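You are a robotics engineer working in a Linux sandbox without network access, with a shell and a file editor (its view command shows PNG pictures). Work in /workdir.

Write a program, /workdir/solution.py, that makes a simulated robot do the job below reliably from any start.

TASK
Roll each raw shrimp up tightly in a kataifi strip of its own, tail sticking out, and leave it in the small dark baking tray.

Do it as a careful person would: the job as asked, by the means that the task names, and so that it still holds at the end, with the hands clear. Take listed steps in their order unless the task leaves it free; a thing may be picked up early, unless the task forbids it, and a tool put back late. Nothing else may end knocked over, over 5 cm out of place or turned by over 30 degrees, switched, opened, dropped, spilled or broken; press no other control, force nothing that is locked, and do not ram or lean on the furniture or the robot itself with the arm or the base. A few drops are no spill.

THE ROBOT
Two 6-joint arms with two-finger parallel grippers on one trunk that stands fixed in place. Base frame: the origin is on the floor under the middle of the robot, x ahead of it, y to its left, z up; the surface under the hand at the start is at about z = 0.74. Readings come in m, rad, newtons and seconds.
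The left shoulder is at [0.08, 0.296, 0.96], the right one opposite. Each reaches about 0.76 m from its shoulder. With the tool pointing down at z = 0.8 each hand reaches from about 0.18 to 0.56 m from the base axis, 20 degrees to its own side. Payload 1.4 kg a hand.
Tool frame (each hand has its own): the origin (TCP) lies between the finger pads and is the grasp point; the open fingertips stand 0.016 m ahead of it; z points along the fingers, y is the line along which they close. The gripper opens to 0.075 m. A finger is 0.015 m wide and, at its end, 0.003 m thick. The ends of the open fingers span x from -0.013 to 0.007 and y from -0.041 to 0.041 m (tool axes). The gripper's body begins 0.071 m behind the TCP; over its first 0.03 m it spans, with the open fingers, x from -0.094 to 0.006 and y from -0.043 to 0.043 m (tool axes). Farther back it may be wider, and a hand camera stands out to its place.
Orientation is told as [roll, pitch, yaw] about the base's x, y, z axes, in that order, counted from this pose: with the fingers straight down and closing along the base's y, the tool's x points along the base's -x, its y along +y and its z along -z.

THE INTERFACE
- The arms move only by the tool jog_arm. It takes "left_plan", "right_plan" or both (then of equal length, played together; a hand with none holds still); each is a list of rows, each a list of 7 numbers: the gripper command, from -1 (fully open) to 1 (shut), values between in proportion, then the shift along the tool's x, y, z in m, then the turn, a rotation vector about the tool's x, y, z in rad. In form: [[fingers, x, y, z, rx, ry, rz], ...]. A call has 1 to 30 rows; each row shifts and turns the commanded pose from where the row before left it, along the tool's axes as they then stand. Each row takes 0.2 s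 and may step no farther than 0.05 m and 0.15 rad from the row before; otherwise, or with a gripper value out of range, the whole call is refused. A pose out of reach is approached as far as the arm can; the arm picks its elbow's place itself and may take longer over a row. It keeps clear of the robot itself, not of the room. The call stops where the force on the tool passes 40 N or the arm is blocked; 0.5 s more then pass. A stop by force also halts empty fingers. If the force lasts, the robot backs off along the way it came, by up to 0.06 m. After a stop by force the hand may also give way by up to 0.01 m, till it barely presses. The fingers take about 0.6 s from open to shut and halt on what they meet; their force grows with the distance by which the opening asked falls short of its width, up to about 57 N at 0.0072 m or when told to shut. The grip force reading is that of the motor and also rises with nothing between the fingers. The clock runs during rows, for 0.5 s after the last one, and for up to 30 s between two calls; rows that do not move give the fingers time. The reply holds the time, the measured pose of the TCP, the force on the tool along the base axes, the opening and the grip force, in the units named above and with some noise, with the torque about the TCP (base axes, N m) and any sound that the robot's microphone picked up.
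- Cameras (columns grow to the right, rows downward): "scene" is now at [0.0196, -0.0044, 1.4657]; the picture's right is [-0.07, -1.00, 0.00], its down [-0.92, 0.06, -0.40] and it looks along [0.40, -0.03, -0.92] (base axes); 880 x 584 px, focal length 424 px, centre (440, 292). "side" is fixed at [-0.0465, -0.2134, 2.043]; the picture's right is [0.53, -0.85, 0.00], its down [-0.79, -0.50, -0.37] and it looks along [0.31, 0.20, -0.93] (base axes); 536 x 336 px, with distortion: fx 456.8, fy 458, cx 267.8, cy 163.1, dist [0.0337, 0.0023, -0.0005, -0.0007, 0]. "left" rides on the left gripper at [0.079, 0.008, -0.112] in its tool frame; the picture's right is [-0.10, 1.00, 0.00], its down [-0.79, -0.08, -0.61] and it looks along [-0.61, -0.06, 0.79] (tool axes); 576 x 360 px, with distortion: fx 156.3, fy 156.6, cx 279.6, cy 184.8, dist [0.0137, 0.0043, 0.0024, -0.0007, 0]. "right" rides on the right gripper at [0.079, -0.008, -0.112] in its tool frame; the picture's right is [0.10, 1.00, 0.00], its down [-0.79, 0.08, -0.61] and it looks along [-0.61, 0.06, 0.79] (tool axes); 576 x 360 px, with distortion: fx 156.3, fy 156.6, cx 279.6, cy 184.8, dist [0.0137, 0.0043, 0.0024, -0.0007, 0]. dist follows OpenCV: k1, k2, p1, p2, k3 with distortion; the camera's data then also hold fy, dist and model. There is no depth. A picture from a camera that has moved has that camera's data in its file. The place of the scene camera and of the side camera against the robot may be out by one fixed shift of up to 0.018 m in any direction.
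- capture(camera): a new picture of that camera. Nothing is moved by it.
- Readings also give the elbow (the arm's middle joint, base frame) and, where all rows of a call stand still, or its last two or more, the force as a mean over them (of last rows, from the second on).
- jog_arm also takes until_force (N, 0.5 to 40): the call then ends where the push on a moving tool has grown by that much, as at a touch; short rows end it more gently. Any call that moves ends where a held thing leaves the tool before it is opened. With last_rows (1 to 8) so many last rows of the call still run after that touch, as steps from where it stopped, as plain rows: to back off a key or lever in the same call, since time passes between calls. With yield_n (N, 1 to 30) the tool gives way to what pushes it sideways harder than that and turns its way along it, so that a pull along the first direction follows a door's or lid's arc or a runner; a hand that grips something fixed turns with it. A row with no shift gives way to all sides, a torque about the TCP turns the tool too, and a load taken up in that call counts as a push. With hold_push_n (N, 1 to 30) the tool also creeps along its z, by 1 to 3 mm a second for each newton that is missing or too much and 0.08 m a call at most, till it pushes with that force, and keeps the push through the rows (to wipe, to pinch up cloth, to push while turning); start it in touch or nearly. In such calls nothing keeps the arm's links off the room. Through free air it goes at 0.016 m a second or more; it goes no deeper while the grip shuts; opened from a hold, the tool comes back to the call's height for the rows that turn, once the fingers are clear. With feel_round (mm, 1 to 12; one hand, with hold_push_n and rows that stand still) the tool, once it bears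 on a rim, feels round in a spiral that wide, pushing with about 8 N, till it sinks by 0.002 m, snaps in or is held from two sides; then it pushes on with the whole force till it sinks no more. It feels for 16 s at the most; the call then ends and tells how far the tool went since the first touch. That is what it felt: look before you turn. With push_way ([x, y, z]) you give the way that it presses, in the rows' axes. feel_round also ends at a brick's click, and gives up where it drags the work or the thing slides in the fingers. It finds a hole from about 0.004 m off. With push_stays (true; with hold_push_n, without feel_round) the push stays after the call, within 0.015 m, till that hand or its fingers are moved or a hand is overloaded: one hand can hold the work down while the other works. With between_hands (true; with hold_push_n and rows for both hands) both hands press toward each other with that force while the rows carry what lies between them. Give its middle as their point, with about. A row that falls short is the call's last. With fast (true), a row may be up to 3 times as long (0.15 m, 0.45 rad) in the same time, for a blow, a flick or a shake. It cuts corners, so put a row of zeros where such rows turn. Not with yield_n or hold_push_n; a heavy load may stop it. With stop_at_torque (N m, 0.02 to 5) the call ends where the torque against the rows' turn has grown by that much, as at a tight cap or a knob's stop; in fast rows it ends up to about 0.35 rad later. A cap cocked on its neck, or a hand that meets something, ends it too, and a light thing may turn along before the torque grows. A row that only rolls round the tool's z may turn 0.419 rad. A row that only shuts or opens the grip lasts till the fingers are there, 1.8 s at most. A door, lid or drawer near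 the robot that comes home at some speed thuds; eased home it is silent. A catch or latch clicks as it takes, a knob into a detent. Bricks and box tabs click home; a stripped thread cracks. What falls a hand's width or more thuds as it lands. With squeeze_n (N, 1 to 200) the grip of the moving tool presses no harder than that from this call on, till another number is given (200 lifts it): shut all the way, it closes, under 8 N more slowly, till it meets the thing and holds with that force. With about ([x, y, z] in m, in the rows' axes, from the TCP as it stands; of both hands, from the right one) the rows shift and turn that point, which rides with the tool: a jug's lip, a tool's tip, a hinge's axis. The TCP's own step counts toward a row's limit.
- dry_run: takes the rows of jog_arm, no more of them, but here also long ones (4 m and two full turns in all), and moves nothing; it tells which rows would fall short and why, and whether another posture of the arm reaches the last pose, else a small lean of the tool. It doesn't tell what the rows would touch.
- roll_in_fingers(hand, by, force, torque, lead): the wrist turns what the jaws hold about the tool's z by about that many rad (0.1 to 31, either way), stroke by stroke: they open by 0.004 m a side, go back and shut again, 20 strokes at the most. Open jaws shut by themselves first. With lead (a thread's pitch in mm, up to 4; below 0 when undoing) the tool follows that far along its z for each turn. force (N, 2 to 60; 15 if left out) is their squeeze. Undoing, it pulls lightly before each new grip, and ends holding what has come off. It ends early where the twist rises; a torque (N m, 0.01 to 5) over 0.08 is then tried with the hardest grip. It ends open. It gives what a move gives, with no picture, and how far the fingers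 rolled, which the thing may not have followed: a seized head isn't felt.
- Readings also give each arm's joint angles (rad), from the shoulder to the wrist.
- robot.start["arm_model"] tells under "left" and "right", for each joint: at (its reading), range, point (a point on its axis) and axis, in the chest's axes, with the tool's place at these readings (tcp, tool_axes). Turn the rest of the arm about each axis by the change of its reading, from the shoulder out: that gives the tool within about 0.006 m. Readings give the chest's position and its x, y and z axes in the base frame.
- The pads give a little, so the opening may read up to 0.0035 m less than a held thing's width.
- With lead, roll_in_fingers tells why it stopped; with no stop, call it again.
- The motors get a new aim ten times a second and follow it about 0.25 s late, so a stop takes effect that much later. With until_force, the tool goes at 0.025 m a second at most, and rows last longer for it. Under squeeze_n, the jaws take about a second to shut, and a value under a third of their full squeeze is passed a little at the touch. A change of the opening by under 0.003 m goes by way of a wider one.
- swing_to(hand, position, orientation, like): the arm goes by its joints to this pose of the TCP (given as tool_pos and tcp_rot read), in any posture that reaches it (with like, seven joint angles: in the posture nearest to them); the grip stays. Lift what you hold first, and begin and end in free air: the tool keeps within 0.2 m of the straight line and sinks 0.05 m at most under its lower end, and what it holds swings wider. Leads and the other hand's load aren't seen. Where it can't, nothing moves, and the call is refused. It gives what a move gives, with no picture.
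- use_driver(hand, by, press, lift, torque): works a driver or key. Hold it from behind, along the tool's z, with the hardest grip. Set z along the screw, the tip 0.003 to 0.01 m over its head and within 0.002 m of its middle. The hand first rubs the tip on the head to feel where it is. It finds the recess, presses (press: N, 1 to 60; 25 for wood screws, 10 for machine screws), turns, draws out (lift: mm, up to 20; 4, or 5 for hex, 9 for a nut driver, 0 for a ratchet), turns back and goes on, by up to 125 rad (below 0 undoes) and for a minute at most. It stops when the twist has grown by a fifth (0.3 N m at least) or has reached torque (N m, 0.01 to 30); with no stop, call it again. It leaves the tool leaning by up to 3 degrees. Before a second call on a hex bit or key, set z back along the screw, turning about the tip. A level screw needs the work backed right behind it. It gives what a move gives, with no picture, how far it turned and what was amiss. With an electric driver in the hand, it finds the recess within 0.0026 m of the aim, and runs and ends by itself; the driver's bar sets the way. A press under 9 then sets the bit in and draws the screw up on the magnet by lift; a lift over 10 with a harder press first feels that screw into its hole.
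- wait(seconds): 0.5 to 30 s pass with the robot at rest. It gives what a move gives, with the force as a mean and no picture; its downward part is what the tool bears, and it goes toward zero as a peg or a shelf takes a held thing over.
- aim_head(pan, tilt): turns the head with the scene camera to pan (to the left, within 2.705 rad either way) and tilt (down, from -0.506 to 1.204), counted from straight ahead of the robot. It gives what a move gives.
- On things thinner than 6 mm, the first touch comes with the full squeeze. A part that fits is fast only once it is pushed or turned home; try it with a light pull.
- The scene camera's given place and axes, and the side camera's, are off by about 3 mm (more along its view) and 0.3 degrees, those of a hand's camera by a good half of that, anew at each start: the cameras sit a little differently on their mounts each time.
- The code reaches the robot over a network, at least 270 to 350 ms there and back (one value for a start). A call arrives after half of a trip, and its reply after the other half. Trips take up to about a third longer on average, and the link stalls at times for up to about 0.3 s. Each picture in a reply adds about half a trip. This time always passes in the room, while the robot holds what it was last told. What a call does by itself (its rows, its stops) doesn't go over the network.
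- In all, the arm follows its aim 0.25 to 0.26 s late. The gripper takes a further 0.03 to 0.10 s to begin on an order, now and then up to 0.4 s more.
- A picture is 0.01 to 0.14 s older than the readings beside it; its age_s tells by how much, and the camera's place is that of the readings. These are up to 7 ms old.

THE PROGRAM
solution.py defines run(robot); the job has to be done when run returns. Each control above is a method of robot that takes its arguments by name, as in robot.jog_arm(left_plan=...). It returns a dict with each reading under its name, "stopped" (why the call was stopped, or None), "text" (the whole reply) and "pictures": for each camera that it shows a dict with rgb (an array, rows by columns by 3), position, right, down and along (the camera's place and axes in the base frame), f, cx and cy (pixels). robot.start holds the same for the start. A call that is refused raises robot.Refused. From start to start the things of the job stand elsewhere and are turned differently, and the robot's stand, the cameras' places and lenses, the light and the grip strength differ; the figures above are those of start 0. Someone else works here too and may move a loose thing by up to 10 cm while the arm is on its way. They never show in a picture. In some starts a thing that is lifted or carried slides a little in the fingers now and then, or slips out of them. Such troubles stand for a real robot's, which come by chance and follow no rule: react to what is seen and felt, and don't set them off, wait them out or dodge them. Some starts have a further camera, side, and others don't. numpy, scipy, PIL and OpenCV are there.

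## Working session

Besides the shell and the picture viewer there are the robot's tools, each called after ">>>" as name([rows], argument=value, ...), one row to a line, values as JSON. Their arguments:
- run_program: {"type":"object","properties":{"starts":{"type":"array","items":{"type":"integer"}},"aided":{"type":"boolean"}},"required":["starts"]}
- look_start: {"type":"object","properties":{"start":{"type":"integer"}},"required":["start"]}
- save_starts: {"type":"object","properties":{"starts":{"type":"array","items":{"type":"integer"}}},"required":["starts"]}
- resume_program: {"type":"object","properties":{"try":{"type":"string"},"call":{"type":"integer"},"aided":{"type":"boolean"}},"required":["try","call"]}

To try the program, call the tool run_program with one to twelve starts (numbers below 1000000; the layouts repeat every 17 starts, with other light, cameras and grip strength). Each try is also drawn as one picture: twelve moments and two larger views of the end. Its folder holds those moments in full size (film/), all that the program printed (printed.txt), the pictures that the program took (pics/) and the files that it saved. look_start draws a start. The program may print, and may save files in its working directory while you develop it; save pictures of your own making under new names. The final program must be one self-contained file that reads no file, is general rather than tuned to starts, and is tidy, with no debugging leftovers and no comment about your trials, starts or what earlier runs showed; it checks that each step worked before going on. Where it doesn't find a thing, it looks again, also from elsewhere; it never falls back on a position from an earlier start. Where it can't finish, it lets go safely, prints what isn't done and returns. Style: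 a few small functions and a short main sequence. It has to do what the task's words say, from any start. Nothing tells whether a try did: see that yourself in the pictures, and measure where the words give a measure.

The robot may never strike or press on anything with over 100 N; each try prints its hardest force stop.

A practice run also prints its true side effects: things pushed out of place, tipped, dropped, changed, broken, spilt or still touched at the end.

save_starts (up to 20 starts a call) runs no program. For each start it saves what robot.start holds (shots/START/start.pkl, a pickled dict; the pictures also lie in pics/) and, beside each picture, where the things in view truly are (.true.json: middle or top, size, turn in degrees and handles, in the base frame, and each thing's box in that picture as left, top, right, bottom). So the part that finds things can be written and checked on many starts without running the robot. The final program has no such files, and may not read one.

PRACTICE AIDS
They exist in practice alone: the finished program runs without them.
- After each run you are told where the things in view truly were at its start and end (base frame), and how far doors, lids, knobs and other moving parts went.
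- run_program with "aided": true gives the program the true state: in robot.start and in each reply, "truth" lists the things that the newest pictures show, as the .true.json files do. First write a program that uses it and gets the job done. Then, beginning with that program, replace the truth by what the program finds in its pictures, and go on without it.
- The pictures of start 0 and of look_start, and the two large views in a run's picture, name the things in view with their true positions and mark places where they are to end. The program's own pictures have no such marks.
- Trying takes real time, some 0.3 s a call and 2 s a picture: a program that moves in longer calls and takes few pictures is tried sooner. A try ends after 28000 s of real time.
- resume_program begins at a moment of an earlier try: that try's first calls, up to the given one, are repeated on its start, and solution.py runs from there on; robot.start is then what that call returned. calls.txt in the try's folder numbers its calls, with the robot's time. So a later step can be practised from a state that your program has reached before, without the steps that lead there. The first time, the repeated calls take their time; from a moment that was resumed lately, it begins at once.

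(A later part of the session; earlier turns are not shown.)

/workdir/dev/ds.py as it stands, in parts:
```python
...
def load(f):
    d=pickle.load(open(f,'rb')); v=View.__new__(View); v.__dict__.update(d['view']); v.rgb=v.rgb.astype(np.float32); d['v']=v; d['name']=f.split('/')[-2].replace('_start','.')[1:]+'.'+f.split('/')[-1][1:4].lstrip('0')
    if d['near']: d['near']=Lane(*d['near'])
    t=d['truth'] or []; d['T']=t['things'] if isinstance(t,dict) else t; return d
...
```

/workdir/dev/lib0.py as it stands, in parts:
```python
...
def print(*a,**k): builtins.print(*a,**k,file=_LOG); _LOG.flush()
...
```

```bash
cd /workdir/dev; cat p2_see.py; cat xp.py v4.py xps.py
```

```text
# ---------------------------------------------------------------- seeing

def woodiness(tint):
    return np.clip(tint[..., 0] / 0.15, 0, 1)


def yellowness(tint):
    redder = tint[..., 0] - 0.36 * tint[..., 1]
    return np.clip(tint[..., 1] / 0.14 - 0.25, 0, 1) * np.clip(0.9 - redder / 0.09, 0, 1) * (redder > -0.2)


def darkness(tint):
    """High on the tray, low elsewhere, and zero where pastry or the picture's border hides what is there."""
    hidden = ndimage.binary_dilation((tint[..., 2] < -2.8) | (ndimage.median_filter(yellowness(tint), 5) > 0.45), iterations=2)
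    return (np.clip(-(tint[..., 0] + tint[..., 1]) / 0.25, 0, 1) * (tint[..., 0] > -0.3) - 0.45) * ~hidden


def greyness(tint, grey):
    distance = np.linalg.norm((tint[..., :2] - grey) / [0.07, 0.085], axis=-1)
    return np.exp(-distance ** 4) * np.clip(tint[..., 2] / 0.4 + 3, 0, 1)


def box_outline(size, along, across):
    return np.maximum(np.abs(along) - size[0] / 2, np.abs(across) - size[1] / 2)


def shrimp_outline(along, across):
    radius = np.interp(along, [-0.053, -0.03, -0.005, 0.017], [0.0055, 0.008, 0.0102, 0.0097])
    return np.maximum(np.hypot(np.maximum(along - 0.017, 0), across) - radius, -0.053 - along)


def matches(values, points, outline, half, band, angles):
    """Places where the values are high inside an outline and low in a band round it: (score, frame) pairs, best first."""
    cell = np.linalg.norm(points[1, 0] - points[0, 0])
    steps = np.arange(-int(half / cell), int(half / cell) + 1) * cell
    offsets = steps[:, None, None] * unit(points[1, 0] - points[0, 0]) + steps[None, :, None] * unit(points[0, 1] - points[0, 0])
    scores = []
    for angle in angles:
        distance = outline(offsets @ heading(angle), offsets @ heading(angle + np.pi / 2))
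        inside, whole = (np.clip(0.5 - (distance - edge) / cell, 0, 1) for edge in (0, band))
        weights = inside / inside.sum() - (whole - inside) / max(np.sum(whole - inside), 1)
        scores.append(cv2.filter2D(np.float32(values), -1, np.float32(weights)))
    best, turns = np.max(scores, 0), np.argmax(scores, 0)
    peaks = np.argwhere(best == ndimage.maximum_filter(best, int(0.06 / cell)))
    return sorted(((best[i, j], Frame(points[i, j], angles[turns[i, j]])) for i, j in peaks), key=lambda match: -match[0])


def granite_tint(view, board):
    """The colour of the counter beside the board, against which all tints of this camera are told."""
    points = grid(Frame(board.at(up=COUNTER_Z - BOARD_Z), board.yaw), (-0.16, 0.13), (-0.19, 0.19), 0.002)
    colours = view.colours(points)[box_outline(BOARD_SIZE, *board.local(points).transpose(2, 0, 1)[:2]) > 0.015]
    return np.median(tint_of(colours[colours.sum(1) > 30]), 0)


def find_board(view):
    """The board's top. The camera's height is put right by the board's known size."""
    points = grid(Frame(UP * BOARD_Z, 0), (0.17, 0.75), (-0.45, 0.45), 0.004)
    view.white = np.median(tint_of(view.colours(points[20:110, 15:-15])), (0, 1))
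    score, board = matches(woodiness(view.tints(points)), points, partial(box_outline, BOARD_SIZE), 0.22, 0.02,
                           rad(np.arange(-30, 31, 2)))[0]
    if score < 0.35:
        return None
    for reach in (8, 3):
        sides, rays = board_edges(view, board, reach)

        def misses(change):
            moved = Frame(board.point + change[:3], board.yaw + change[3])
            return 3 * edge_misses(view.position, view.axes, sides, rays, moved)

        change = robust_fit(misses, np.zeros(4), np.array([0.02, 0.02, 0.012, 0.1]), np.geomspace(0.05, 0.01, 4))
        board = Frame(board.point + change[:3] * [1, 1, 0], board.yaw + change[3])
        view.position[2] -= change[2]
    view.white = granite_tint(view, board)
    return board


def find_strips(view, board):
    """The middle of each strip that lies flat on the board, from right to left."""
    points = grid(board, (-0.19, 0.17), (-0.23, 0.19), 0.002)
    found = matches(yellowness(view.tints(points)), points, partial(box_outline, (STRIP_LENGTH, STRIP_WIDTH)), 0.135, 0.012,
                    rad(np.arange(-90, 90, 1)))
    return sorted((Lane(strip.point, strip.yaw) for score, strip in found[:2] if score > 0.5), key=lambda strip: strip.point[1])


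def find_tray(view, board):
    points = grid(Frame(board.point * [1, 1, 0] + [0, 0, TRAY_RIM_Z], 0), (-0.3, 0.3), (-0.56, -0.1), 0.002)
    tint = view.tints(points)
    score, tray = matches(darkness(tint), points, partial(box_outline, TRAY_SIZE), 0.15, 0.015, rad(np.arange(-40, 41, 2)))[0]
    return Frame([*tray.point[:2], TRAY_FLOOR_Z], tray.yaw) if score > 0.35 else None


def find_shrimps(view, grey, around, size, cell, angles):
    """Bare shrimps near this point of a floor, clearest first: frames under their thickest part that point to the head."""
    points = grid(Frame(around + UP * SHRIMP_RADIUS, 0), (-size[0], size[0]), (-size[1], size[1]), cell)
    found = matches(greyness(view.tints(points), grey), points, shrimp_outline, 0.065, 0.007, angles)
    return [(score, Frame(shrimp.at(up=-SHRIMP_RADIUS), shrimp.yaw)) for score, shrimp in found if score > 0.1]


def strip_white(view, strips):
    """The counter's tint for this camera, told from the strips that it sees."""
    colours = np.concatenate([view.colours(grid(strip, (-0.09, 0.09), (-0.01, 0.01), 0.002)).reshape(-1, 3) for strip in strips])
    colours = colours[colours.sum(1) > 0.5 * np.percentile(colours.sum(1), 90)]
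    return np.median(tint_of(colours), 0) - STRIP_TINT


def end_outline(along, across):
    return np.maximum(np.abs(across) - STRIP_WIDTH / 2, -along)


def find_shrimp(view, near, swing):
    """The bare shrimp that lies close to this frame, along it within so many degrees, or None. In doubt it points the same way."""
    angles = near.yaw + rad(np.arange(-swing, swing, 3))
    found = [(score - doubt - np.linalg.norm(shrimp.point - near.point), shrimp) for flip, doubt in ((0, 0), (np.pi, 0.02))
             for score, shrimp in find_shrimps(view, SHADED_TINT, near.point, (0.075, 0.075), 0.0015, angles + flip) if score > 0.35]
    return max(found, key=lambda match: match[0])[1] if found else None


def find_bare_shrimps(view, board):
    """Shrimps on the board or on the counter to its left, each with how clearly it shows."""
    middle, size = np.array([0.46, board.point[1] + 0.16, COUNTER_Z + 0.003]), np.array([0.29, 0.34])
    found = [(score, shrimp) for score, shrimp in find_shrimps(view, SHRIMP_TINT, middle, size, 0.002, rad(np.arange(0, 360, 5)))
             if score > 0.5 and np.all(np.abs(shrimp.point - middle)[:2] < size - 0.03)]
    for _, shrimp in found:
        if box_outline(BOARD_SIZE, *board.local(shrimp.point)[:2]) < 0.005:
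            shrimp.point += (view.position - shrimp.point) * (BOARD_Z - middle[2]) / (view.position[2] - middle[2])
    return found


def find_end(view, lane, reach=0.035):
    """The lane, moved to where the end of its strip lies within this reach along it, or None."""
    points = grid(Frame(lane.at(up=STRIP_THICK), lane.yaw), (-0.035 - reach, 0.035 + reach), (-0.06, 0.06), 0.001)
    found = matches(yellowness(view.tints(points)), points, end_outline, 0.04, 0.008, lane.yaw + rad(np.arange(-6, 7, 2)))
    return next((Lane(end.at(up=-STRIP_THICK), lane.yaw) for score, end in found
                 if score > 0.4 and np.all(np.abs(lane.local(end.point)[:2]) < [reach, 0.035])), None)


def pastry(view, points):
    """Which of these points show kataifi, and not just its mirror image in the tray."""
    tint = view.tints(points)
    yellow = ndimage.binary_opening(ndimage.median_filter(yellowness(tint), 3) > 0.45, np.ones((5, 5)))
    return yellow & (tint[..., 2] > np.median(tint[yellow, 2]) - 0.85) if yellow.any() else yellow


def find_roll(view, near, radius):
    """A lane that starts under the wrapped shrimp close to this one, or None. It tells where the strip's free end is."""
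    ahead, _, above = near.local(view.position) - UP * radius
    points = grid(Frame(near.at(up=radius), near.yaw), (-0.06, 0.06), (-0.045, 0.045), 0.001)
    sleeve = pastry(view, points)
    back = np.argmax(ndimage.minimum_filter1d(sleeve.sum(1), 9, origin=-4) > 13)
    if not 3 < back < 90 or sleeve[back + 4:back + 24].sum(1).min() < 18:
        return None
    across = np.average(np.arange(90), weights=sleeve[back + 1:back + 7].sum(0))
    roll = Lane(points[back, int(across)] + near.axes @ [(radius + 0.002) * np.hypot(1, ahead / above), 0, -radius], near.yaw)
    flat = pastry(view, grid(Frame(roll.at(up=STRIP_THICK), near.yaw), (-0.01, 0.19), (-0.055, 0.055), 0.001))
    roll.loose = 0.001 * np.argmax(np.cumsum(np.minimum(flat.sum(1), 32) - 14)) - 0.01
    return roll


def find_wall(view, wall, middle):
    """The lane from the tray's wall, moved to where the tray's rim now is, or None. The tray's middle lies so far across."""
    centre = Frame(wall.at(TRAY_INSIDE[1] / 2, middle, TRAY_RIM_Z - TRAY_FLOOR_Z), wall.yaw)
    points = grid(centre, (-0.15, 0.15), (-0.17, 0.17), 0.001)
    found = matches(darkness(view.tints(points)), points, partial(box_outline, TRAY_SIZE[::-1] + 0.004), 0.135, 0,
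                    wall.yaw + rad(np.arange(-10, 10.1, 1)))
    Lane.score = next((score for score, tray in found if np.linalg.norm(tray.point - centre.point) < 0.035), 0) #DBG2
    return next((Lane(tray.at(-TRAY_INSIDE[1] / 2, -middle, TRAY_FLOOR_Z - TRAY_RIM_Z), tray.yaw) for score, tray in found
                 if score > 0.09 and np.linalg.norm(tray.point - centre.point) < 0.035), None)
def x_end(arm,lane):
    k=min((np.array(s['own_corners']).reshape(2,2,3)[i] for s in things(arm.robot,'strip') for i in (0,1)),key=lambda k:np.linalg.norm(k.mean(0)-lane.point))
    return lane.local(k)*1000
def x_pinch(arm,lane,lean,v):
    bite=v.get('bite',14)*1e-3; opening=bite+v.get('gap',8)*1e-3
    def tilt(w): return rad(v['tilt']) if 'tilt' in v else max(-np.arcsin(min(1,v['dh']*1e-3/(min(w,bite)+0.003))),rad(v.get('most',-12)))
    def finger(along,up,w): return lane.back_finger(arm,along,up,tilt(w),w,lean)
    arm.move(finger(bite-opening,0.02,opening),opening=opening,free=True)
    e0=x_end(arm,lane)
    floor=arm.feel(finger(bite-opening,0.0,opening))-lane.point[2]+v.get('up',0)*1e-3
    z0=arm.true_place(arm.joints)[2]
    widths=np.linspace(opening,v.get('pinch',1.2)*1e-3,int((opening-0.0012)/0.0032)+1)
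    path=[finger(bite-w,floor+0.0075*np.sin(lean),w) for w in widths]
    arm.move(*path,opening=widths)
    e=x_end(arm,lane)-e0
    note('P',v['id'],arm.name[0],'l%.0f W%.1f dz%.1f'%(np.degrees(lean),1000*arm.width,1000*(arm.true_place(arm.joints)[2]-z0)),'e%.0f,%.0f/%.0f,%.0f'%(e[0,0],e[0,2],e[1,0],e[1,2]),end=' ')
    return path,widths
def x_free(arm,lane,lean):
    def front(up,w): return lane.back_finger(arm,0.025,up,rad(20),-w,lean)
    arm.move(front(0.02,0.02),opening=0.02,free=True)
    floor=arm.feel(raised(front(0,0.02),-0.01*np.sin(rad(20))))-lane.point[2]+0.0075*np.sin(lean)-0.002
    ws=np.linspace(0.02,0.06,8); arm.move(*[front(floor,w) for w in ws],opening=ws)
    arm.move(raised(arm.place,0.035),free=True)
def x_one(bench,lane,v,drag):
    leans=rad(v.get('leans',[0,5,10,15,20,25,30]))
    def poses(a): return [lane.hand(a,0,0,rad(-5))]
    ok=[(l,a) for l in leans for a in sorted((bench.left,bench.right),key=lambda a:-a.side*lane.point[1]) if a.ease(*leaning(poses(a),l))>rad(40)]
    if not ok: return 0
    lean,arm=ok[0]
    bench.park(bench.other(arm))
    for attempt in range(2):
        arm.travel(lane.hand(arm,0.01,0.05,PINCH_TILT,lean=lean),OPEN)
        lane=need(arm.seek(find_end,lane),'no end')
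        path,widths=x_pinch(arm,lane,lean,v if attempt==0 else dict(v,id=v['id']+'r'))
        good=arm.width>0.00175; at=lane
        if good:
            arm.move(lane.hand(arm,0.022,0.025,lean=lean),step=0.008,thin=True)
            goal=lane.hand(arm,0.022-drag,0.025,lean=lean)
            if drag and arm.reaches(goal): arm.move(goal,step=0.01,thin=True); at=Lane(lane.at(-drag),lane.yaw)
            else: drag=0
            note('>%.1f'%(1000*arm.width),end=' '); arm.grip(0.012)
        else:
            arm.move(*path[-2::-1],opening=widths[-2::-1]); note('back',end=' ')
        arm.move(raised(arm.place,0.03),opening=0.04,free=True)
        k=x_end(arm,at); z=k[:,2]; note('z%.0f,%.0f'%tuple(z),end=' ')
        if z.max()>24:
            note('HANGS%+.0f'%(k[:,0].mean()-1000*at.local(arm.place[:3])[0]),end=' '); x_free(arm,at,lean); z=x_end(arm,at)[:,2]
            note('STILL' if z.max()>24 else 'freed',end=' ')
        note('')
        if z.max()>24: return None
        if good: return drag
    return 0
def main(robot):
    bench=Bench(robot); get_ready(bench); n=start_no()
    for k,strip in enumerate(bench.survey(find_strips,'')):
        yaw=wrapped(strip.yaw,np.pi)
        near,far=(Lane(strip.point-way*STRIP_LENGTH/2*heading(yaw),yaw+(way<0)*np.pi) for way in (1,-1))
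        try:
            drag=x_one(bench,far,VARS[(n+2*k)%len(VARS)],0.055)
            if drag is None: return
            if drag and x_one(bench,Lane(near.at(drag),near.yaw),VARS[(n+2*k+1)%len(VARS)],0) is None: return
        except Stuck as e: note('STUCK',e)
VARS=[dict(id='b14',tilt=-5),dict(id='b20',bite=20,dh=1.5),dict(id='b26',bite=26,dh=1.5),dict(id='b20d1',bite=20,dh=1.0)]
import re,sys,glob,collections
D=collections.defaultdict(list)
for p in sys.argv[1:]:
  for run in sorted(glob.glob('/workdir/runs/%s_start*'%p)):
    for l in open(run+'/log.txt'):
        if l.startswith('P '): t=l.split(); D[t[1]].append((float(t[4][1:]),run.split('start')[-1]+' '+' '.join(t[2:])))
        elif re.match('STUCK|Trace',l): print(run[-3:],l.strip())
for k in sorted(D):
    print('==',k,len(D[k]),' '.join('%.1f'%w for w,s in sorted(D[k])))
    for w,s in sorted(D[k]):
        print('   ',s)
```

```bash
cd /workdir/dev; cat xf.py; cat ft2.py; cat brief.py; cat stub.py | head -60; nproc; ls ../runs | tail -3; cat ../runs/054_start101/log.txt | cut -c1-170 | head -70
```

```text
_i=(start_no() or 0); _done=[]
_fs,_fb=find_strips,find_bare_shrimps
def find_strips(v,b): return [s for s in _fs(v,b) if not any(abs(d.local(s.point)[1])<0.05 for d in _done)]
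def find_bare_shrimps(v,b): return [s for s in _fb(v,b) if not any(np.linalg.norm((d.point-s[1].point)[:2])<0.06 for d in _done)]
def roll_up(bench,second):
    k=(_i//17+2*second+second*(_i%2))%4; VAR.update(wipe=k%2,taut=(0.002,-0.002)[k//2]); note(VAR)
    lane=ready_strip(bench); set_way(bench,lane)
    for _ in range(4):
        lane,shrimp=lay_shrimp(bench,lane)
        if roll:=fold_flap(bench,lane,shrimp): break
    _done.append(roll)
    arm=bench.right if not second else bench.left
    bench.park(bench.other(arm))
    lean=arm.least_lean(roll.hand(arm,0,0.06),leans=rad([45,40,35,30,25,20,10]))
    if lean:
        arm.move(raised(arm.place,0.02)); arm.travel(roll.hand(arm,0,0.06,lean=lean),OPEN); pic(arm,'w%d t%d'%(k%2,k//2),roll.at(0,0,0.015))
import re,sys,glob
R=[]
for p in sys.argv[1:]:
  for run in sorted(glob.glob('/workdir/runs/%s_start*'%p)):
    c={}
    for l in open(run+'/log.txt'):
        m=re.search(r'^(laid|held|wrapped|folded)(.*) w(\d+) tip(-?\d+),(-?\d+) s(-?\d+),(-?\d+),(-?\d+) y(-?\d+) a(\d+) r(\d+) o(-?\d+) L(-?\d+)',l)
        if l.startswith('pinch floor'): c['fl']=float(l.split()[-1])
        if not m: continue
        c[m[1]]=m
        if m[1]=='folded' and 'laid' in c and ' -5 ' in c['held'][2]:
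            la,h,w,f=(c[k] for k in ('laid','held','wrapped','folded')); W=lambda m:float(re.search(r'W([\d.]+)',m[2])[1])
            seen=re.search(r'\[\s*(-?\d+)',la[2])
            R.append((int(f[10]),'%s.%s %s seen%s r%s>%s W%.1f>%.1f tip-s%d,%d roll%+d wr a%s r%s o%s fo a%s r%s o%s'%(p[1:],run.split('start')[-1],h[2][1],seen and seen[1],la[11],h[11],W(h),W(w),int(h[6])-int(h[4]),int(w[4])-int(w[6]),int(w[6])-int(h[6]),w[10],w[11],w[12],f[10],f[11],f[12])))
R.sort(); print(len(R))
for a,s in R:
    if a<262 or '054' in sys.argv and s.startswith('54'): print(s)
import re,sys,glob,numpy as np
def slack(L,A): return 230-L-np.interp(A,[0,360,720,1080],[0,72,157,255])
for run in sorted(glob.glob('/workdir/runs/'+sys.argv[1]+'_start'+(sys.argv[2] if sys.argv[2:] else '*'))):
    out=[]; A=None; L0=None
    for l in open(run+'/log.txt'):
        if l.startswith('{'): out.append(re.sub(r"[{}' ]|rolls.: \(0,\),|, .cycles.*","",l.strip()))
        m=re.search(r'^(wrapped|opened|folded|pinched|over|left).* w(\d+) tip(-?\d+),(-?\d+) s(-?\d+),(-?\d+),(-?\d+) y(-?\d+) a(\d+) r(\d+) o(-?\d+) L(-?\d+)',l)
        if m: out.append('%s%s a%s r%s L%s'%(m[1][:2],m[2] if m[1]=='pinched' else '',m[9],m[10],m[12])); A=int(m[9]); L0=int(m[12])
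        m=re.search(r'^c w(\S+) s(-?\d+),(-?\d+) l(-?\d+).* r(\S+) T g(\d+) z(\d+) a(\d+) L(-?\d+),(-?\d+) i(-?\d+) o(-?\d+) y(-?\d+)',l)
        if m and A is not None:
            a,L=int(m[8]),int(m[9]); A=A+((a-A+60)%360-60); out.append('[%s%s L%d/%s g%s k%.0f o%s]'%('w'+m[1]+' ' if abs(int(m[1]))>3 else '',A,L,m[4],m[6],slack(L,A),m[12]))
        elif l.startswith('c '): out.append('['+l.strip()+']')
        if re.match(r'STUCK|MISSED|NONE|STOP|Trace',l): out.append(re.sub(r'stopped in row|\(\w+ hand\):|; the comm.*','',l.strip())[:60])
        if l.startswith('pick'): out.append('p' if not l.strip().endswith('w0.0') else 'p0(%s)'%l.split()[-2])
    print(run.split('start')[-1],' '.join(out))
def find_board(view):
    bd=things(SPY[0],'board')[0]; return Frame([*bd['centre'][:2],BOARD_Z],wrapped(rad(bd['yaw']+90),np.pi))
_S=[]
def find_strips(view,board):
    if not _S: _S.extend(sorted([Lane([*k.mean(0)[:2],BOARD_Z],np.arctan2(*(k[1]-k[0])[1::-1])) for k in {tuple(strip_ends(s).mean(0).round(2)):strip_ends(s) for s in things(SPY[0],'strip')}.values()],key=lambda s:s.point[1]))
    return list(_S)
_rs=ready_strip
def ready_strip(bench):
    r=_rs(bench); _S.pop(0); return r
def find_tray(view,board):
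    t=things(SPY[0],'tray')[0]; return Frame([*t.get('centre',t.get('top'))[:2],TRAY_FLOOR_Z],wrapped(rad(t['yaw']+90),np.pi))
_used=[]
def find_bare_shrimps(view,board):
    c=sorted(things(SPY[0],'raw'),key=lambda t:t['centre'][0])[len(_used)%2:]; _used.append(1)
    return [(0.7,Frame([*grip_point(t)[:2],COUNTER_Z+0.003],rad(t['yaw']))) for t in c]
def find_shrimp(view,near,swing): return near
def find_end(view,lane,reach=0): return Lane(lane.at(max(reach-0.03,0)),lane.yaw)
def find_roll(view,near,radius):
    r=Lane(near.point,near.yaw); _N[0]+=1; r.loose=0.05*(_N[0]%3); r.aside=0; return r
def find_wall(view,wall,middle): return wall
def strip_white(view,strips): return np.zeros(3)
Arm.learn_from=lambda a,v,b: (a.sightings.append((a.joints,v)),100)[1]
_cal=calibrate
def calibrate(arm,board,strips):
    r=_cal(arm,board,strips); g=np.random.default_rng(int(board.point[0]*1e4)+arm.side+int(os.environ.get('SEED',0)))
    if os.environ.get('SEED'): arm.error[3:6]=rad(g.choice([-6,6],3)); arm.error[6:8]=g.normal(0,0.004,2)
    return r
2
056_start129
056_start133
056_start136
cal left 528 [-0.6 -0.   0.1  0.2 -0.2  0.2] [11.  -4.8 -1. ] high 3.2 [0.21 0.29 4.3 ]
cal right 519 [-0.6 -0.1  0.  -2.5 -0.6 -2.3] [ 9.6 -4.5 -1.6] high 2.3 [0.25 0.3  4.51]
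lane [[15.0, -6.0, 1.0], [244.0, -5.0, -1.0]] t78
pick left [-80.   0.  10.] floor 0.3 z7.1 w21.0 w21.0
z0.4 F2 s-14,7,14.0 n230 | z50.1 F-2 s-13,7,13.0 n230
laid [69. -0.] w75 tip70,61 s83,-7,13 y0 a80 r70 o1 L160,2,-1
again [4. 3.] 6.0
pinch floor -0.9
held right -5 5 over0 W2.7 w3 tip11,2 s82,-5,13 y0 a82 r68 o2 L160,2,-1
wrapped 40 W2.1 S0 w2 tip82,41 s82,-5,13 y1 a191 r34 o6 L160,2,-1
folded w74 tip69,60 s82,-5,13 y0 a245 r24 o6 L160,2,-1
tray floor -1.9
carry right [-15.   0.   0.  42.  10.] floor 0.1
pinched w25 tip5,9 s13,-12,12 y-1 a239 r12 o6 L161,2,-1
over w25 tip14,24 s23,1,28 y-2 a302 r12 o4 L148,20,15
down w25 tip-5,17 s5,0,21 y-2 a300 r12 o4 L151,18,9
left w60 tip22,43 s8,0,16 y3 a302 r16 o4 L148,18,8
lean 0
c w-1 s10,-12 l153 r13.5 T g17 z14 a302 L148,6 i-3 o-10 y4
  rode 22 w30 tip25,15 s30,15,17 y0 a28 r10 o5 L124,19,8
  back w25 tip18,15 s29,7,15 y4 a95 r13 o5 L109,8,3
c w+0 s12,0 l117 r13.4 T g22 z14 a80 L113,1 i-6 o-7 y1
  rode 22 w31 tip24,15 s30,10,15 y2 a166 r12 o6 L93,7,3
  back w27 tip18,16 s28,12,16 y3 a228 r11 o7 L78,1,3
c w+0 s11,-5 l86 r14.7 T g21 z13 a190 L82,1 i-6 o-12 y-8
  rode 24 w33 tip27,16 s32,16,17 y0 a288 r13 o5 L59,2,3
  back w28 tip18,19 s26,14,20 y1 a354 r11 o5 L42,6,3
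c w-1 s8,0 l51 r14.8 T g16 z18 a323 L48,1 i-3 o-5 y2
  rode 22 w34 tip25,15 s30,14,20 y5 a58 r10 o4 L24,6,3
  back w31 tip20,18 s31,14,22 y2 a107 r10 o4 L2,8,3
c w+0 s11,4 l21 r15.9 T g24 z18 a87 L6,1 i-5 o-6 y4
t329
lane [[14.0, -4.0, 1.0], [245.0, -1.0, -1.0]] t337
pick left [-68.   0.  10.] floor -5.7 z7.5 w21.2 w21.2
z0.5 F2 s-14,6,18.0 n231 | z50.2 F-2 s-14,5,12.0 n231
laid [66. -1.] w75 tip68,61 s80,-5,12 y-1 a81 r70 o2 L162,5,-1
pick left [-91.   0.  10.] floor -1.0 z5.0 w20.8 w20.8
z0.9 F1 s-14,5,19.0 n231 | z50.3 F-3 s-13,5,13.0 n231
laid [70.  1.] w75 tip71,62 s83,-6,13 y4 a80 r72 o1 L160,4,-1
again [-5. -1.] -3.0
pinch floor -1.1
held left -5 5 over0 W2.3 w2 tip9,2 s85,-2,13 y4 a80 r68 o1 L160,4,-1
wrapped 40 W2.1 S3 w2 tip84,43 s85,-2,13 y4 a192 r27 o1 L160,4,-1
folded w75 tip69,59 s86,-2,13 y3 a270 r24 o-1 L158,4,-1
tray floor -1.8
carry left [-15. -15. -35. -10.  10.] floor -0.5
pinched w25 tip4,8 s15,-3,14 y1 a289 r20 o-1 L154,-5,-0
over w26 tip14,25 s7,-13,28 y6 a301 r20 o-0 L158,-9,1
down w26 tip4,12 s-2,-13,16 y6 a297 r20 o1 L160,-8,1
left w60 tip-6,49 s-1,-11,13 y1 a291 r19 o-1 L159,-9,1
carry right [-15.   0.   0.  42.  10.] floor 2.3
pinched w25 tip5,8 s-2,-12,10 y0 a288 r19 o-1 L151,-9,-1
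over w25 tip15,25 s12,-12,27 y0 a346 r18 o-1 L136,-10,17
down w25 tip-6,17 s-8,-12,20 y-1 a340 r15 o2 L145,-8,3
left w60 tip24,40 s-7,-14,17 y-1 a331 r13 o3 L144,-6,3
lean 0
c w-2 s8,3 l147 r13.5 T g15 z15 a331 L143,1 i3 o-1 y3
  rode 22 w31 tip24,15 s16,-22,16 y-5 a57 r14 o3 L121,-7,3
  back w27 tip20,16 s17,-23,18 y-4 a122 r13 o2 L107,-2,3
c w+0 s14,-10 l114 r14.7 T g21 z14 a108 L111,1 i1 o2 y2
  rode 24 w33 tip26,14 s17,-17,15 y-12 a179 r18 o0 L89,0,3
  back w27 tip19,15 s16,-27,20 y-7 a252 r15 o1 L78,-5,3
c w+0 s14,-12 l84 r14.8 T g18 z14 a213 L83,1 i1 o5 y6
  rode 24 w34 tip26,14 s15,-19,18 y-5 a298 r16 o1 L62,-2,3
  back w28 tip20,18 s18,-30,23 y-2 a10 r16 o1 L41,-3,3
c w+0 s13,-14 l50 r16.2 T g17 z18 a334 L50,1 i3 o2 y3
  rode 20 w36 tip21,17 s13,-19,20 y-6 a40 r14 o4 L32,-2,3
  back w31 tip21,19 s19,-32,22 y-1 a97 r15 o3 L9,-3,3
c w+0 s12,-15 l18 r16.5 T g21 z18 a88 L15,1 i2 o-2 y1
t666
```

```bash
cd /workdir; python3 dev/xps.py 056 | cut -c1-140
```

```text
== b14 9 1.3 1.5 1.6 2.1 2.2 2.3 2.3 2.6 2.9
    123 r l0 W1.3 dz0.9 e4,5/14,10 back z31,38 HANGS-19 freed
    136 r l0 W1.5 dz1.8 e12,5/1,3 back z9,3
    119 r l0 W1.6 dz1.0 e4,7/7,8 back z5,8
    118 l l0 W2.1 dz1.9 e8,9/8,11 >2.1 z11,10
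    112 r l0 W2.2 dz1.3 e11,5/0,0 >1.8 z9,6
    127 r l0 W2.3 dz0.8 e3,5/8,6 >2.1 z6,8
    133 l l0 W2.3 dz1.3 e6,0/0,1 >2.3 z7,1
    128 r l0 W2.6 dz1.2 e8,4/5,2 >2.6 z5,1
    116 r l0 W2.9 dz2.0 e4,0/-1,0 >2.7 z6,1
== b14r 3 1.9 2.0 4.0
    136 r l0 W1.9 dz2.2 e12,1/10,0 >1.9 z11,3
    119 r l0 W2.0 dz1.2 e10,4/7,7 >2.0 z8,11
    123 r l0 W4.0 dz0.7 e0,0/-4,-2 >3.7 z11,1
== b20 10 2.1 2.3 2.5 3.0 3.0 3.0 3.1 3.7 4.3 5.5
    118 r l0 W2.1 dz1.0 e6,5/10,0 >1.8 z3,1
    127 r l20 W2.3 dz1.3 e9,0/7,1 >2.3 z7,1
    123 l l0 W2.5 dz1.5 e14,13/13,2 >2.4 z10,1
    128 r l0 W3.0 dz1.5 e13,1/3,7 >2.6 z4,4
    129 r l0 W3.0 dz2.2 e10,9/10,0 >2.7 z9,1
    136 r l0 W3.0 dz0.9 e10,1/12,12 >3.0 z3,8
    116 r l0 W3.1 dz0.7 e10,1/11,1 >3.0 z4,1
    112 r l0 W3.7 dz0.9 e17,0/8,4 >3.7 z1,5
    133 r l0 W4.3 dz2.0 e10,4/12,2 >4.3 z4,1
    119 l l0 W5.5 dz1.5 e12,1/12,6 >5.5 z1,8
== b20d1 11 1.8 2.5 2.7 2.9 2.9 3.0 3.0 3.0 3.0 3.0 3.1
    129 l l0 W1.8 dz2.4 e4,7/9,18 >1.8 z48,70 HANGS+20 STILL
    115 l l15 W2.5 dz-4.6 e-5,24/-4,16 >2.5 z51,62 HANGS+0 STILL
    136 l l0 W2.7 dz1.5 e13,14/15,3 >2.7 z8,1
    123 r l0 W2.9 dz1.8 e10,2/13,2 >2.9 z4,1
    133 l l0 W2.9 dz0.8 e11,5/16,0 >2.9 z6,1
    116 l l0 W3.0 dz1.5 e13,5/15,7 >2.9 z11,1
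    118 r l0 W3.0 dz1.1 e12,2/13,12 >3.0 z4,8
    119 r l0 W3.0 dz2.1 e9,0/12,2 >2.9 z3,1
    127 r l0 W3.0 dz1.8 e11,5/15,1 >3.0 z6,1
    128 l l0 W3.0 dz1.9 e4,10/10,7 >3.0 z6,7
    112 l l0 W3.1 dz1.7 e5,10/13,2 >2.9 z7,1
== b26 11 1.9 3.0 3.0 3.0 3.0 3.1 3.1 3.2 3.2 3.3 4.3
    122 r l0 W1.9 dz2.8 e16,20/19,18 >1.9 z72,44 HANGS+14 STILL
    118 r l0 W3.0 dz1.5 e15,5/13,2 >3.0 z5,1
    127 r l0 W3.0 dz1.8 e18,5/11,0 >3.0 z7,1
    129 r l0 W3.0 dz0.4 e19,2/20,6 >3.0 z1,1
    136 l l0 W3.0 dz1.8 e18,5/19,4 >3.0 z5,1
    112 l l0 W3.1 dz3.5 e17,5/14,13 >2.9 z4,5
    119 l l0 W3.1 dz1.4 e20,6/22,2 >3.0 z8,1
    116 l l0 W3.2 dz1.5 e17,5/13,2 >3.2 z6,1
    133 r l0 W3.2 dz0.7 e20,3/18,5 >3.2 z1,1
    128 l l15 W3.3 dz1.7 e7,7/17,6 >3.3 z6,6
    123 l l0 W4.3 dz1.1 e24,1/22,0 >4.3 z5,1
```

```bash
cd /workdir; grep -n STOP runs/054_start111/log.txt | cut -c1-260 | head -8; grep -n -B3 -A6 STOP runs/054_start111/calls.log | cut -c1-170 | head -30; grep -rn "dry_run" dev/*.py dev/old*/*.py | head -5; grep -rhn "dry_run" runs/*/calls.txt | head -3
```

```text
34:STOP left  ["w 15 (row 15: the arm would meet the robot's body; short by 0.004 m and 0.105 rad)"]
35:STOP left  ["w 2 (row 2: the arm would meet the robot's body; short by 0.004 m and 0.105 rad)"]
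36:STOP left  ["w 2 (row 2: the arm would meet the robot's body; short by 0.005 m and 0.105 rad)"]
37:STOP left  ["w 2 (row 2: the arm would meet the robot's body; short by 0.004 m and 0.105 rad)"]
38:STOP left  ["w 1 (row 1: the arm would meet the robot's body; short by 0.005 m and 0.017 rad)"]
39:STOP left  ["w 1 (row 1: the arm would meet the robot's body; short by 0.005 m and 0.035 rad)"]
40:STOP left  ["w 2 (row 2: the arm would meet the robot's body; short by 0.004 m and 0.105 rad)"]
41:STOP left  ["w 1 (row 1: the arm would meet the robot's body; short by 0.003 m and 0.052 rad)"]
131-336.3 r n5 [ 333.8 -410.8  832.8] [ 2. -0. 35.] q [-30.  -2. 144.   9.  70. -24.] F [ 3. -1. -1.] w69.0 [-23.   5. -71.] 
132-340.1 r n15 [ 309.  -398.1  980.2] [-0.  0. -0.] q [-19.  11.  89.  82.  88. -17.] F [-4.  1. -2.] w69.0 
133-349.7 l n19 [267.4 242.  803.5] [85.  0. 10.] q [ 17.  -4. 146.  36. 100. 104.] F [ 1. -0.  0.] w75.0 [-33.  55. -53.] 
134:354.6 l n30 [208.9 270.7 809.8] [12. -3. -1.] q [ 12.  -8. 149.  37.  92.  25.] F [-2.  1. -1.] w75.0 [ 26.  26. -60.] STOP
135:356.9 l n24 [209.1 270.8 809.8] [11. -3. -1.] q [ 12.  -8. 149.  37.  92.  25.] F [-1. -1. -0.] w75.0 [ 26.  26. -60.] STOP
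136:359.2 l n24 [209.2 270.6 809.9] [11. -3. -1.] q [ 12.  -8. 149.  37.  92.  25.] F [-2. -0.  0.] w75.0 [ 26.  26. -60.] STOP
137:361.5 l n25 [209.2 270.6 809.9] [11. -3. -1.] q [ 12.  -8. 149.  37.  92.  25.] F [-1. -0.  0.] w75.0 [ 26.  26. -60.] STOP
138:363.6 l n5 [208.7 271.  810.2] [11. -3. -1.] q [ 12.  -8. 149.  37.  92.  25.] F [ 2. -1. -1.] w75.0 [ 26.  26. -60.] STOP
139:364.6 l n11 [208.4 270.8 810.3] [11. -3. -1.] q [ 12.  -8. 149.  38.  92.  25.] F [ 2.  0. -2.] w75.0 [ 26.  26. -60.] STOP
140:368.4 l n24 [208.4 270.8 810.3] [11. -3. -1.] q [ 12.  -8. 149.  38.  92.  25.] F [ 1.  1. -1.] w75.0 [ 26.  26. -60.] STOP
141:370.4 l n24 [208.4 270.8 810.3] [11. -3. -1.] q [ 12.  -8. 149.  38.  92.  25.] F [ 2. -1. -2.] w75.0 [ 26.  26. -60.] STOP
142:372.7 l n24 [208.4 270.8 810.4] [11. -3. -1.] q [ 12.  -8. 149.  38.  92.  25.] F [ 1.  0. -1.] w75.0 [ 26.  26. -60.] STOP
143:375.0 l n24 [208.4 270.8 810.4] [11. -3. -1.] q [ 12.  -8. 149.  38.  92.  25.] F [ 2. -1. -1.] w75.0 [ 26.  26. -60.] STOP
144:377.1 l n24 [208.4 270.8 810.4] [11. -3. -1.] q [ 12.  -8. 149.  38.  92.  25.] F [ 2. -0.  0.] w75.0 [ 26.  26. -60.] STOP
145:379.2 l n5 [208.4 270.8 810.4] [11. -3. -1.] q [ 12.  -8. 149.  38.  92.  25.] F [ 1.  0. -1.] w75.0 [ 26.  26. -60.] STOP
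146:380.2 l n11 [208.4 270.8 810.4] [11. -3. -1.] q [ 12.  -8. 149.  38.  92.  25.] F [ 1. -1. -1.] w75.0 [ 26.  26. -60.] STOP
147:388.9 l n24 [208.4 270.7 810.5] [11. -3. -1.] q [ 12.  -8. 149.  38.  92.  25.] F [ 0. -1. -1.] w75.0 [ 26.  26. -60.] STOP
148:391.2 l n25 [208.4 270.7 810.5] [11. -3. -1.] q [ 12.  -8. 149.  38.  92.  25.] F [ 1. -0.  0.] w75.0 [ 26.  26. -60.] STOP
149:393.5 l n24 [208.4 270.7 810.5] [11. -3. -1.] q [ 12.  -8. 149.  38.  92.  25.] F [ 1. -1. -1.] w75.0 [ 26.  26. -60.] STOP
150:395.8 l n24 [208.4 270.7 810.5] [11. -3. -1.] q [ 12.  -8. 149.  38.  92.  25.] F [ 1.  0. -0.] w75.0 [ 26.  26. -60.] STOP
151:398.1 l n24 [208.4 270.7 810.5] [11. -3. -1.] q [ 12.  -8. 149.  38.  92.  25.] F [ 0. -1.  1.] w75.0 [ 26.  26. -60.] STOP
152:400.2 l n5 [208.4 270.7 810.5] [11. -3. -1.] q [ 12.  -8. 149.  38.  92.  25.] F [ 0.  1. -1.] w75.0 [ 26.  26. -60.] STOP
153:401.2 l n11 [208.4 270.7 810.6] [11. -3. -1.] q [ 12.  -8. 149.  38.  92.  25.] F [-1.  0. -0.] w75.0 [ 26.  26. -61.] STOP
154:410.0 l n24 [208.4 270.7 810.6] [11. -3. -1.] q [ 12.  -8. 149.  38.  92.  25.] F [ 0. -0.  0.] w75.0 [ 26.  26. -61.] STOP
155:412.3 l n24 [208.3 270.6 810.6] [11. -3. -1.] q [ 12.  -8. 149.  38.  92.  25.] F [ 1.  0. -1.] w75.0 [ 27.  26. -61.] STOP
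156:414.6 l n24 [208.3 270.6 810.6] [11. -3. -1.] q [ 12.  -8. 149.  38.  92.  25.] F [-0. -0.  0.] w75.0 [ 27.  26. -61.] STOP
157:416.8 l n24 [208.3 270.6 810.6] [11. -3. -1.] q [ 12.  -8. 149.  38.  92.  25.] F [ 0. -1. -0.] w75.0 [ 27.  26. -61.] STOP
158:419.1 l n24 [208.3 270.6 810.6] [11. -3. -1.] q [ 12.  -8. 149.  38.  92.  25.] F [-1.  0.  1.] w75.0 [ 27.  26. -61.] STOP
159:421.2 l n5 [208.3 270.6 810.6] [11. -3. -1.] q [ 12.  -8. 149.  38.  92.  25.] F [ 0.  0. -1.] w75.0 [ 27.  26. -61.] STOP
160:422.2 l n11 [208.3 270.6 810.6] [11. -3. -1.] q [ 12.  -8. 149.  38.  92.  25.] F [-0. -0. -0.] w75.0 [ 27.  26. -61.] STOP
dev/probe.py:9:        r=robot.dry_run(**{name+'_plan':rows})
dev/old/e3.py:8:        r=robot.dry_run(left_plan=[x[0] for x in rows]); return r
dev/old4/probe.py:9:        r=robot.dry_run(**{name+'_plan':rows})
dev/old5/probe.py:9:        r=robot.dry_run(**{name+'_plan':rows})
dev/old6/probe.py:9:        r=robot.dry_run(**{name+'_plan':rows})
5:5 8.2 s dry_run
6:6 8.6 s dry_run
7:7 8.9 s dry_run
```

```bash
cd /workdir; cat dev/probe.py; sed -n 120,134p runs/054_start111/calls.log | cut -c1-170;  sed -n 24,34p runs/054_start111/log.txt | cut -c1-200; python3 - <<'E'
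import pickle,glob
s=pickle.load(open(sorted(glob.glob('/workdir/shots/*/start.pkl'))[0],'rb'))
import numpy as np
m=s['arm_model']['left']
print(np.degrees(m['range']).round(), np.round(m['point'],3), np.round(m['axis'],2), np.degrees(m['at']).round())
E
```

```text
def main(robot):
    name='left' if start_no()%2==0 else 'right'; arm=Arm(robot,name); park(Arm(robot,'right' if name=='left' else 'left')); arm.travel(pose([0.35,arm.side*0.2,0.92],0)); first=[1]
    def ok(place):
        j,miss=arm.solve(place)
        if miss>5e-4: return None
        p,a,_=arm.forward(j); rows=[]; aim=arm.aim
        for q in (p+[0.08,0,0.06],p+[0.03,0,0],p):
            rows.append([-1.0,*map(float,aim[1].T@(q-aim[0])),*map(float,turn_of(aim[1].T@a))]); aim=(q,a)
        r=robot.dry_run(**{name+'_plan':rows})
        if first[0]<4 and 'body' in r['text']: note(r['text'][:600],[k for k in r]); first[0]+=1
        return 'body' not in r['text']
    k=start_no()//2
    cases=[[(0.25,y,0,l) for y in (0,-45,-90,45) for l in (-10,0,10,25)],[(0.25,y,t,l) for y in (-90,-135,90) for t in (-20,20) for l in (0,10)],
           [(y,-90,-t,l) for y in (0.065,-0.065) for t in (-40,-30,-15) for l in (5,15)],[(y,0,t,l) for y in (0.05,0.4) for t in (0,40) for l in (10,20,40)]][k%4]
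    for y,yaw,tilt,lean in cases:
        lo,hi=0.12,0.42; z=0.762 if k%4==2 else 0.745; n=0
        for _ in range(7):
            x=(lo+hi)/2; r=ok(pose([x,arm.side*y,z],arm.side*rad(yaw),arm.side*rad(tilt)*(-1 if k%4==2 else 1),rad(lean)))
            if r is None: n+=1
            if r: hi=x
            else: lo=x
        note(name,arm.side*y,z,arm.side*yaw,arm.side*tilt*(-1 if k%4==2 else 1),lean,'%.4f'%hi,n)
305.0 r n8 [ 333.9 -392.6  788.6] [ 2. 25.  0.] q [ -4.  26. 120.  33. 112.  -4.] F [ 2.  1. -3.] w59.5 [-17. -17. -26.] 
306.4 r n3 [ 333.6 -394.   789.2] [ 2. 25.  0.] q [ -4.  26. 121.  33. 112.  -5.] F [ 3.  1. -2.] w59.5 [-17. -16. -26.] 
309.9 r n8 [ 335.9 -423.3  786.5] [  1. -18.  -0.] q [-29.  37.  99.  55.  73. -30.] F [-3.  2.  1.] w12.5 [-19.  14. -23.] 
315.1 r n19 [ 335.3 -382.4  757.7] [  1. -18.   0.] q [-24.  37. 107.  45.  71. -25.] F [ 1. -2. -1.] w34.5 [-19.  -2.   4.] 
316.9 r n2 [ 335.5 -382.7  757.7] [  1. -18.   0.] q [-24.  38. 107.  45.  71. -25.] F [-3.  1.  1.] w27.0 [-19.  -2.   4.] 
322.5 r n24 [ 333.5 -406.3  759.9] [ 1. 42.  0.] q [  1.  36. 123.  23. 129.   2.] F [0. 1. 2.] w27.5 [-21.   3.   0.] 
323.9 r n2 [ 333.6 -408.9  760.8] [ 2. 43.  0.] q [  1.  36. 122.  23. 130.   1.] F [-3.  1.  2.] w35.5 [-22.   3.   1.] 
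326.3 r n8 [ 333.3 -391.4  787.8] [ 2. 25. -0.] q [ -4.  26. 120.  33. 113.  -4.] F [-0.  1. -2.] w60.0 [-22. -14. -26.] 
327.7 r n3 [ 334.2 -395.2  788.5] [ 2. 25. -0.] q [ -5.  26. 120.  33. 112.  -5.] F [-1. -0. -2.] w60.0 [-23. -11. -26.] 
330.2 r n3 [ 335.6 -395.1  798.4] [ 2. 25.  0.] q [ -5.  24. 120.  34. 112.  -5.] F [ 3.  1. -1.] w60.0 [-25. -11. -36.] 
333.6 r n13 [ 331.  -409.2  791.5] [ 1. -0. 35.] q [-30.   6. 149.  -3.  70. -24.] F [ 3. -1. -1.] w69.0 [-20.   3. -30.] 
336.3 r n5 [ 333.8 -410.8  832.8] [ 2. -0. 35.] q [-30.  -2. 144.   9.  70. -24.] F [ 3. -1. -1.] w69.0 [-23.   5. -71.] 
340.1 r n15 [ 309.  -398.1  980.2] [-0.  0. -0.] q [-19.  11.  89.  82.  88. -17.] F [-4.  1. -2.] w69.0 
349.7 l n19 [267.4 242.  803.5] [85.  0. 10.] q [ 17.  -4. 146.  36. 100. 104.] F [ 1. -0.  0.] w75.0 [-33.  55. -53.] 
354.6 l n30 [208.9 270.7 809.8] [12. -3. -1.] q [ 12.  -8. 149.  37.  92.  25.] F [-2.  1. -1.] w75.0 [ 26.  26. -60.] STOP
  back w26 tip16,16 s16,10,16 y-1 a203 r17 o0 L85,-22,3
c w-2 s11,0 l89 r14.0 T g17 z15 a195 L87,1 i1 o-21 y2
  rode 22 w32 tip23,13 s22,11,18 y-1 a291 r16 o2 L66,-22,3
  back w27 tip19,17 s22,15,20 y-5 a356 r14 o2 L46,-24,3
c w+0 s12,-3 l57 r15.2 T g17 z19 a332 L53,1 i1 o-23 y2
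  rode 24 w34 tip27,16 s26,18,20 y6 a48 r16 o1 L31,-24,3
  back w28 tip18,18 s22,19,18 y0 a118 r16 o1 L15,-21,3
c w+0 s11,6 l24 r14.5 T g21 z18 a90 L17,1 i1 o-25 y-3
t334
lane [[1.0, 5.0, 1.0], [232.0, 9.0, -1.0]] t341
STOP left  ["w 15 (row 15: the arm would meet the robot's body; short by 0.004 m and 0.105 rad)"]
[[-148.  173.]
 [ -88.  118.]
 [   0.    0.]
 [   2.  175.]
 [ -88.   88.]
 [   2.  178.]
 [-118.  118.]] [[ 0.06   0.3   -0.041]
 [ 0.08   0.296  0.   ]
 [ 0.08   0.296  0.   ]
 [ 0.109  0.291  0.262]
 [ 0.354  0.244  0.296]
 [ 0.394  0.236  0.222]
 [ 0.355  0.243  0.187]] [[ 0.    0.   -1.  ]
 [ 0.19  0.98  0.  ]
 [ 0.    0.    0.  ]
 [ 0.19  0.98  0.  ]
 [ 0.19  0.98  0.  ]
 [ 0.98 -0.19  0.01]
 [-0.01  0.01  1.  ]] [11.  7.  0. 90. 84. 90. 10.]
```

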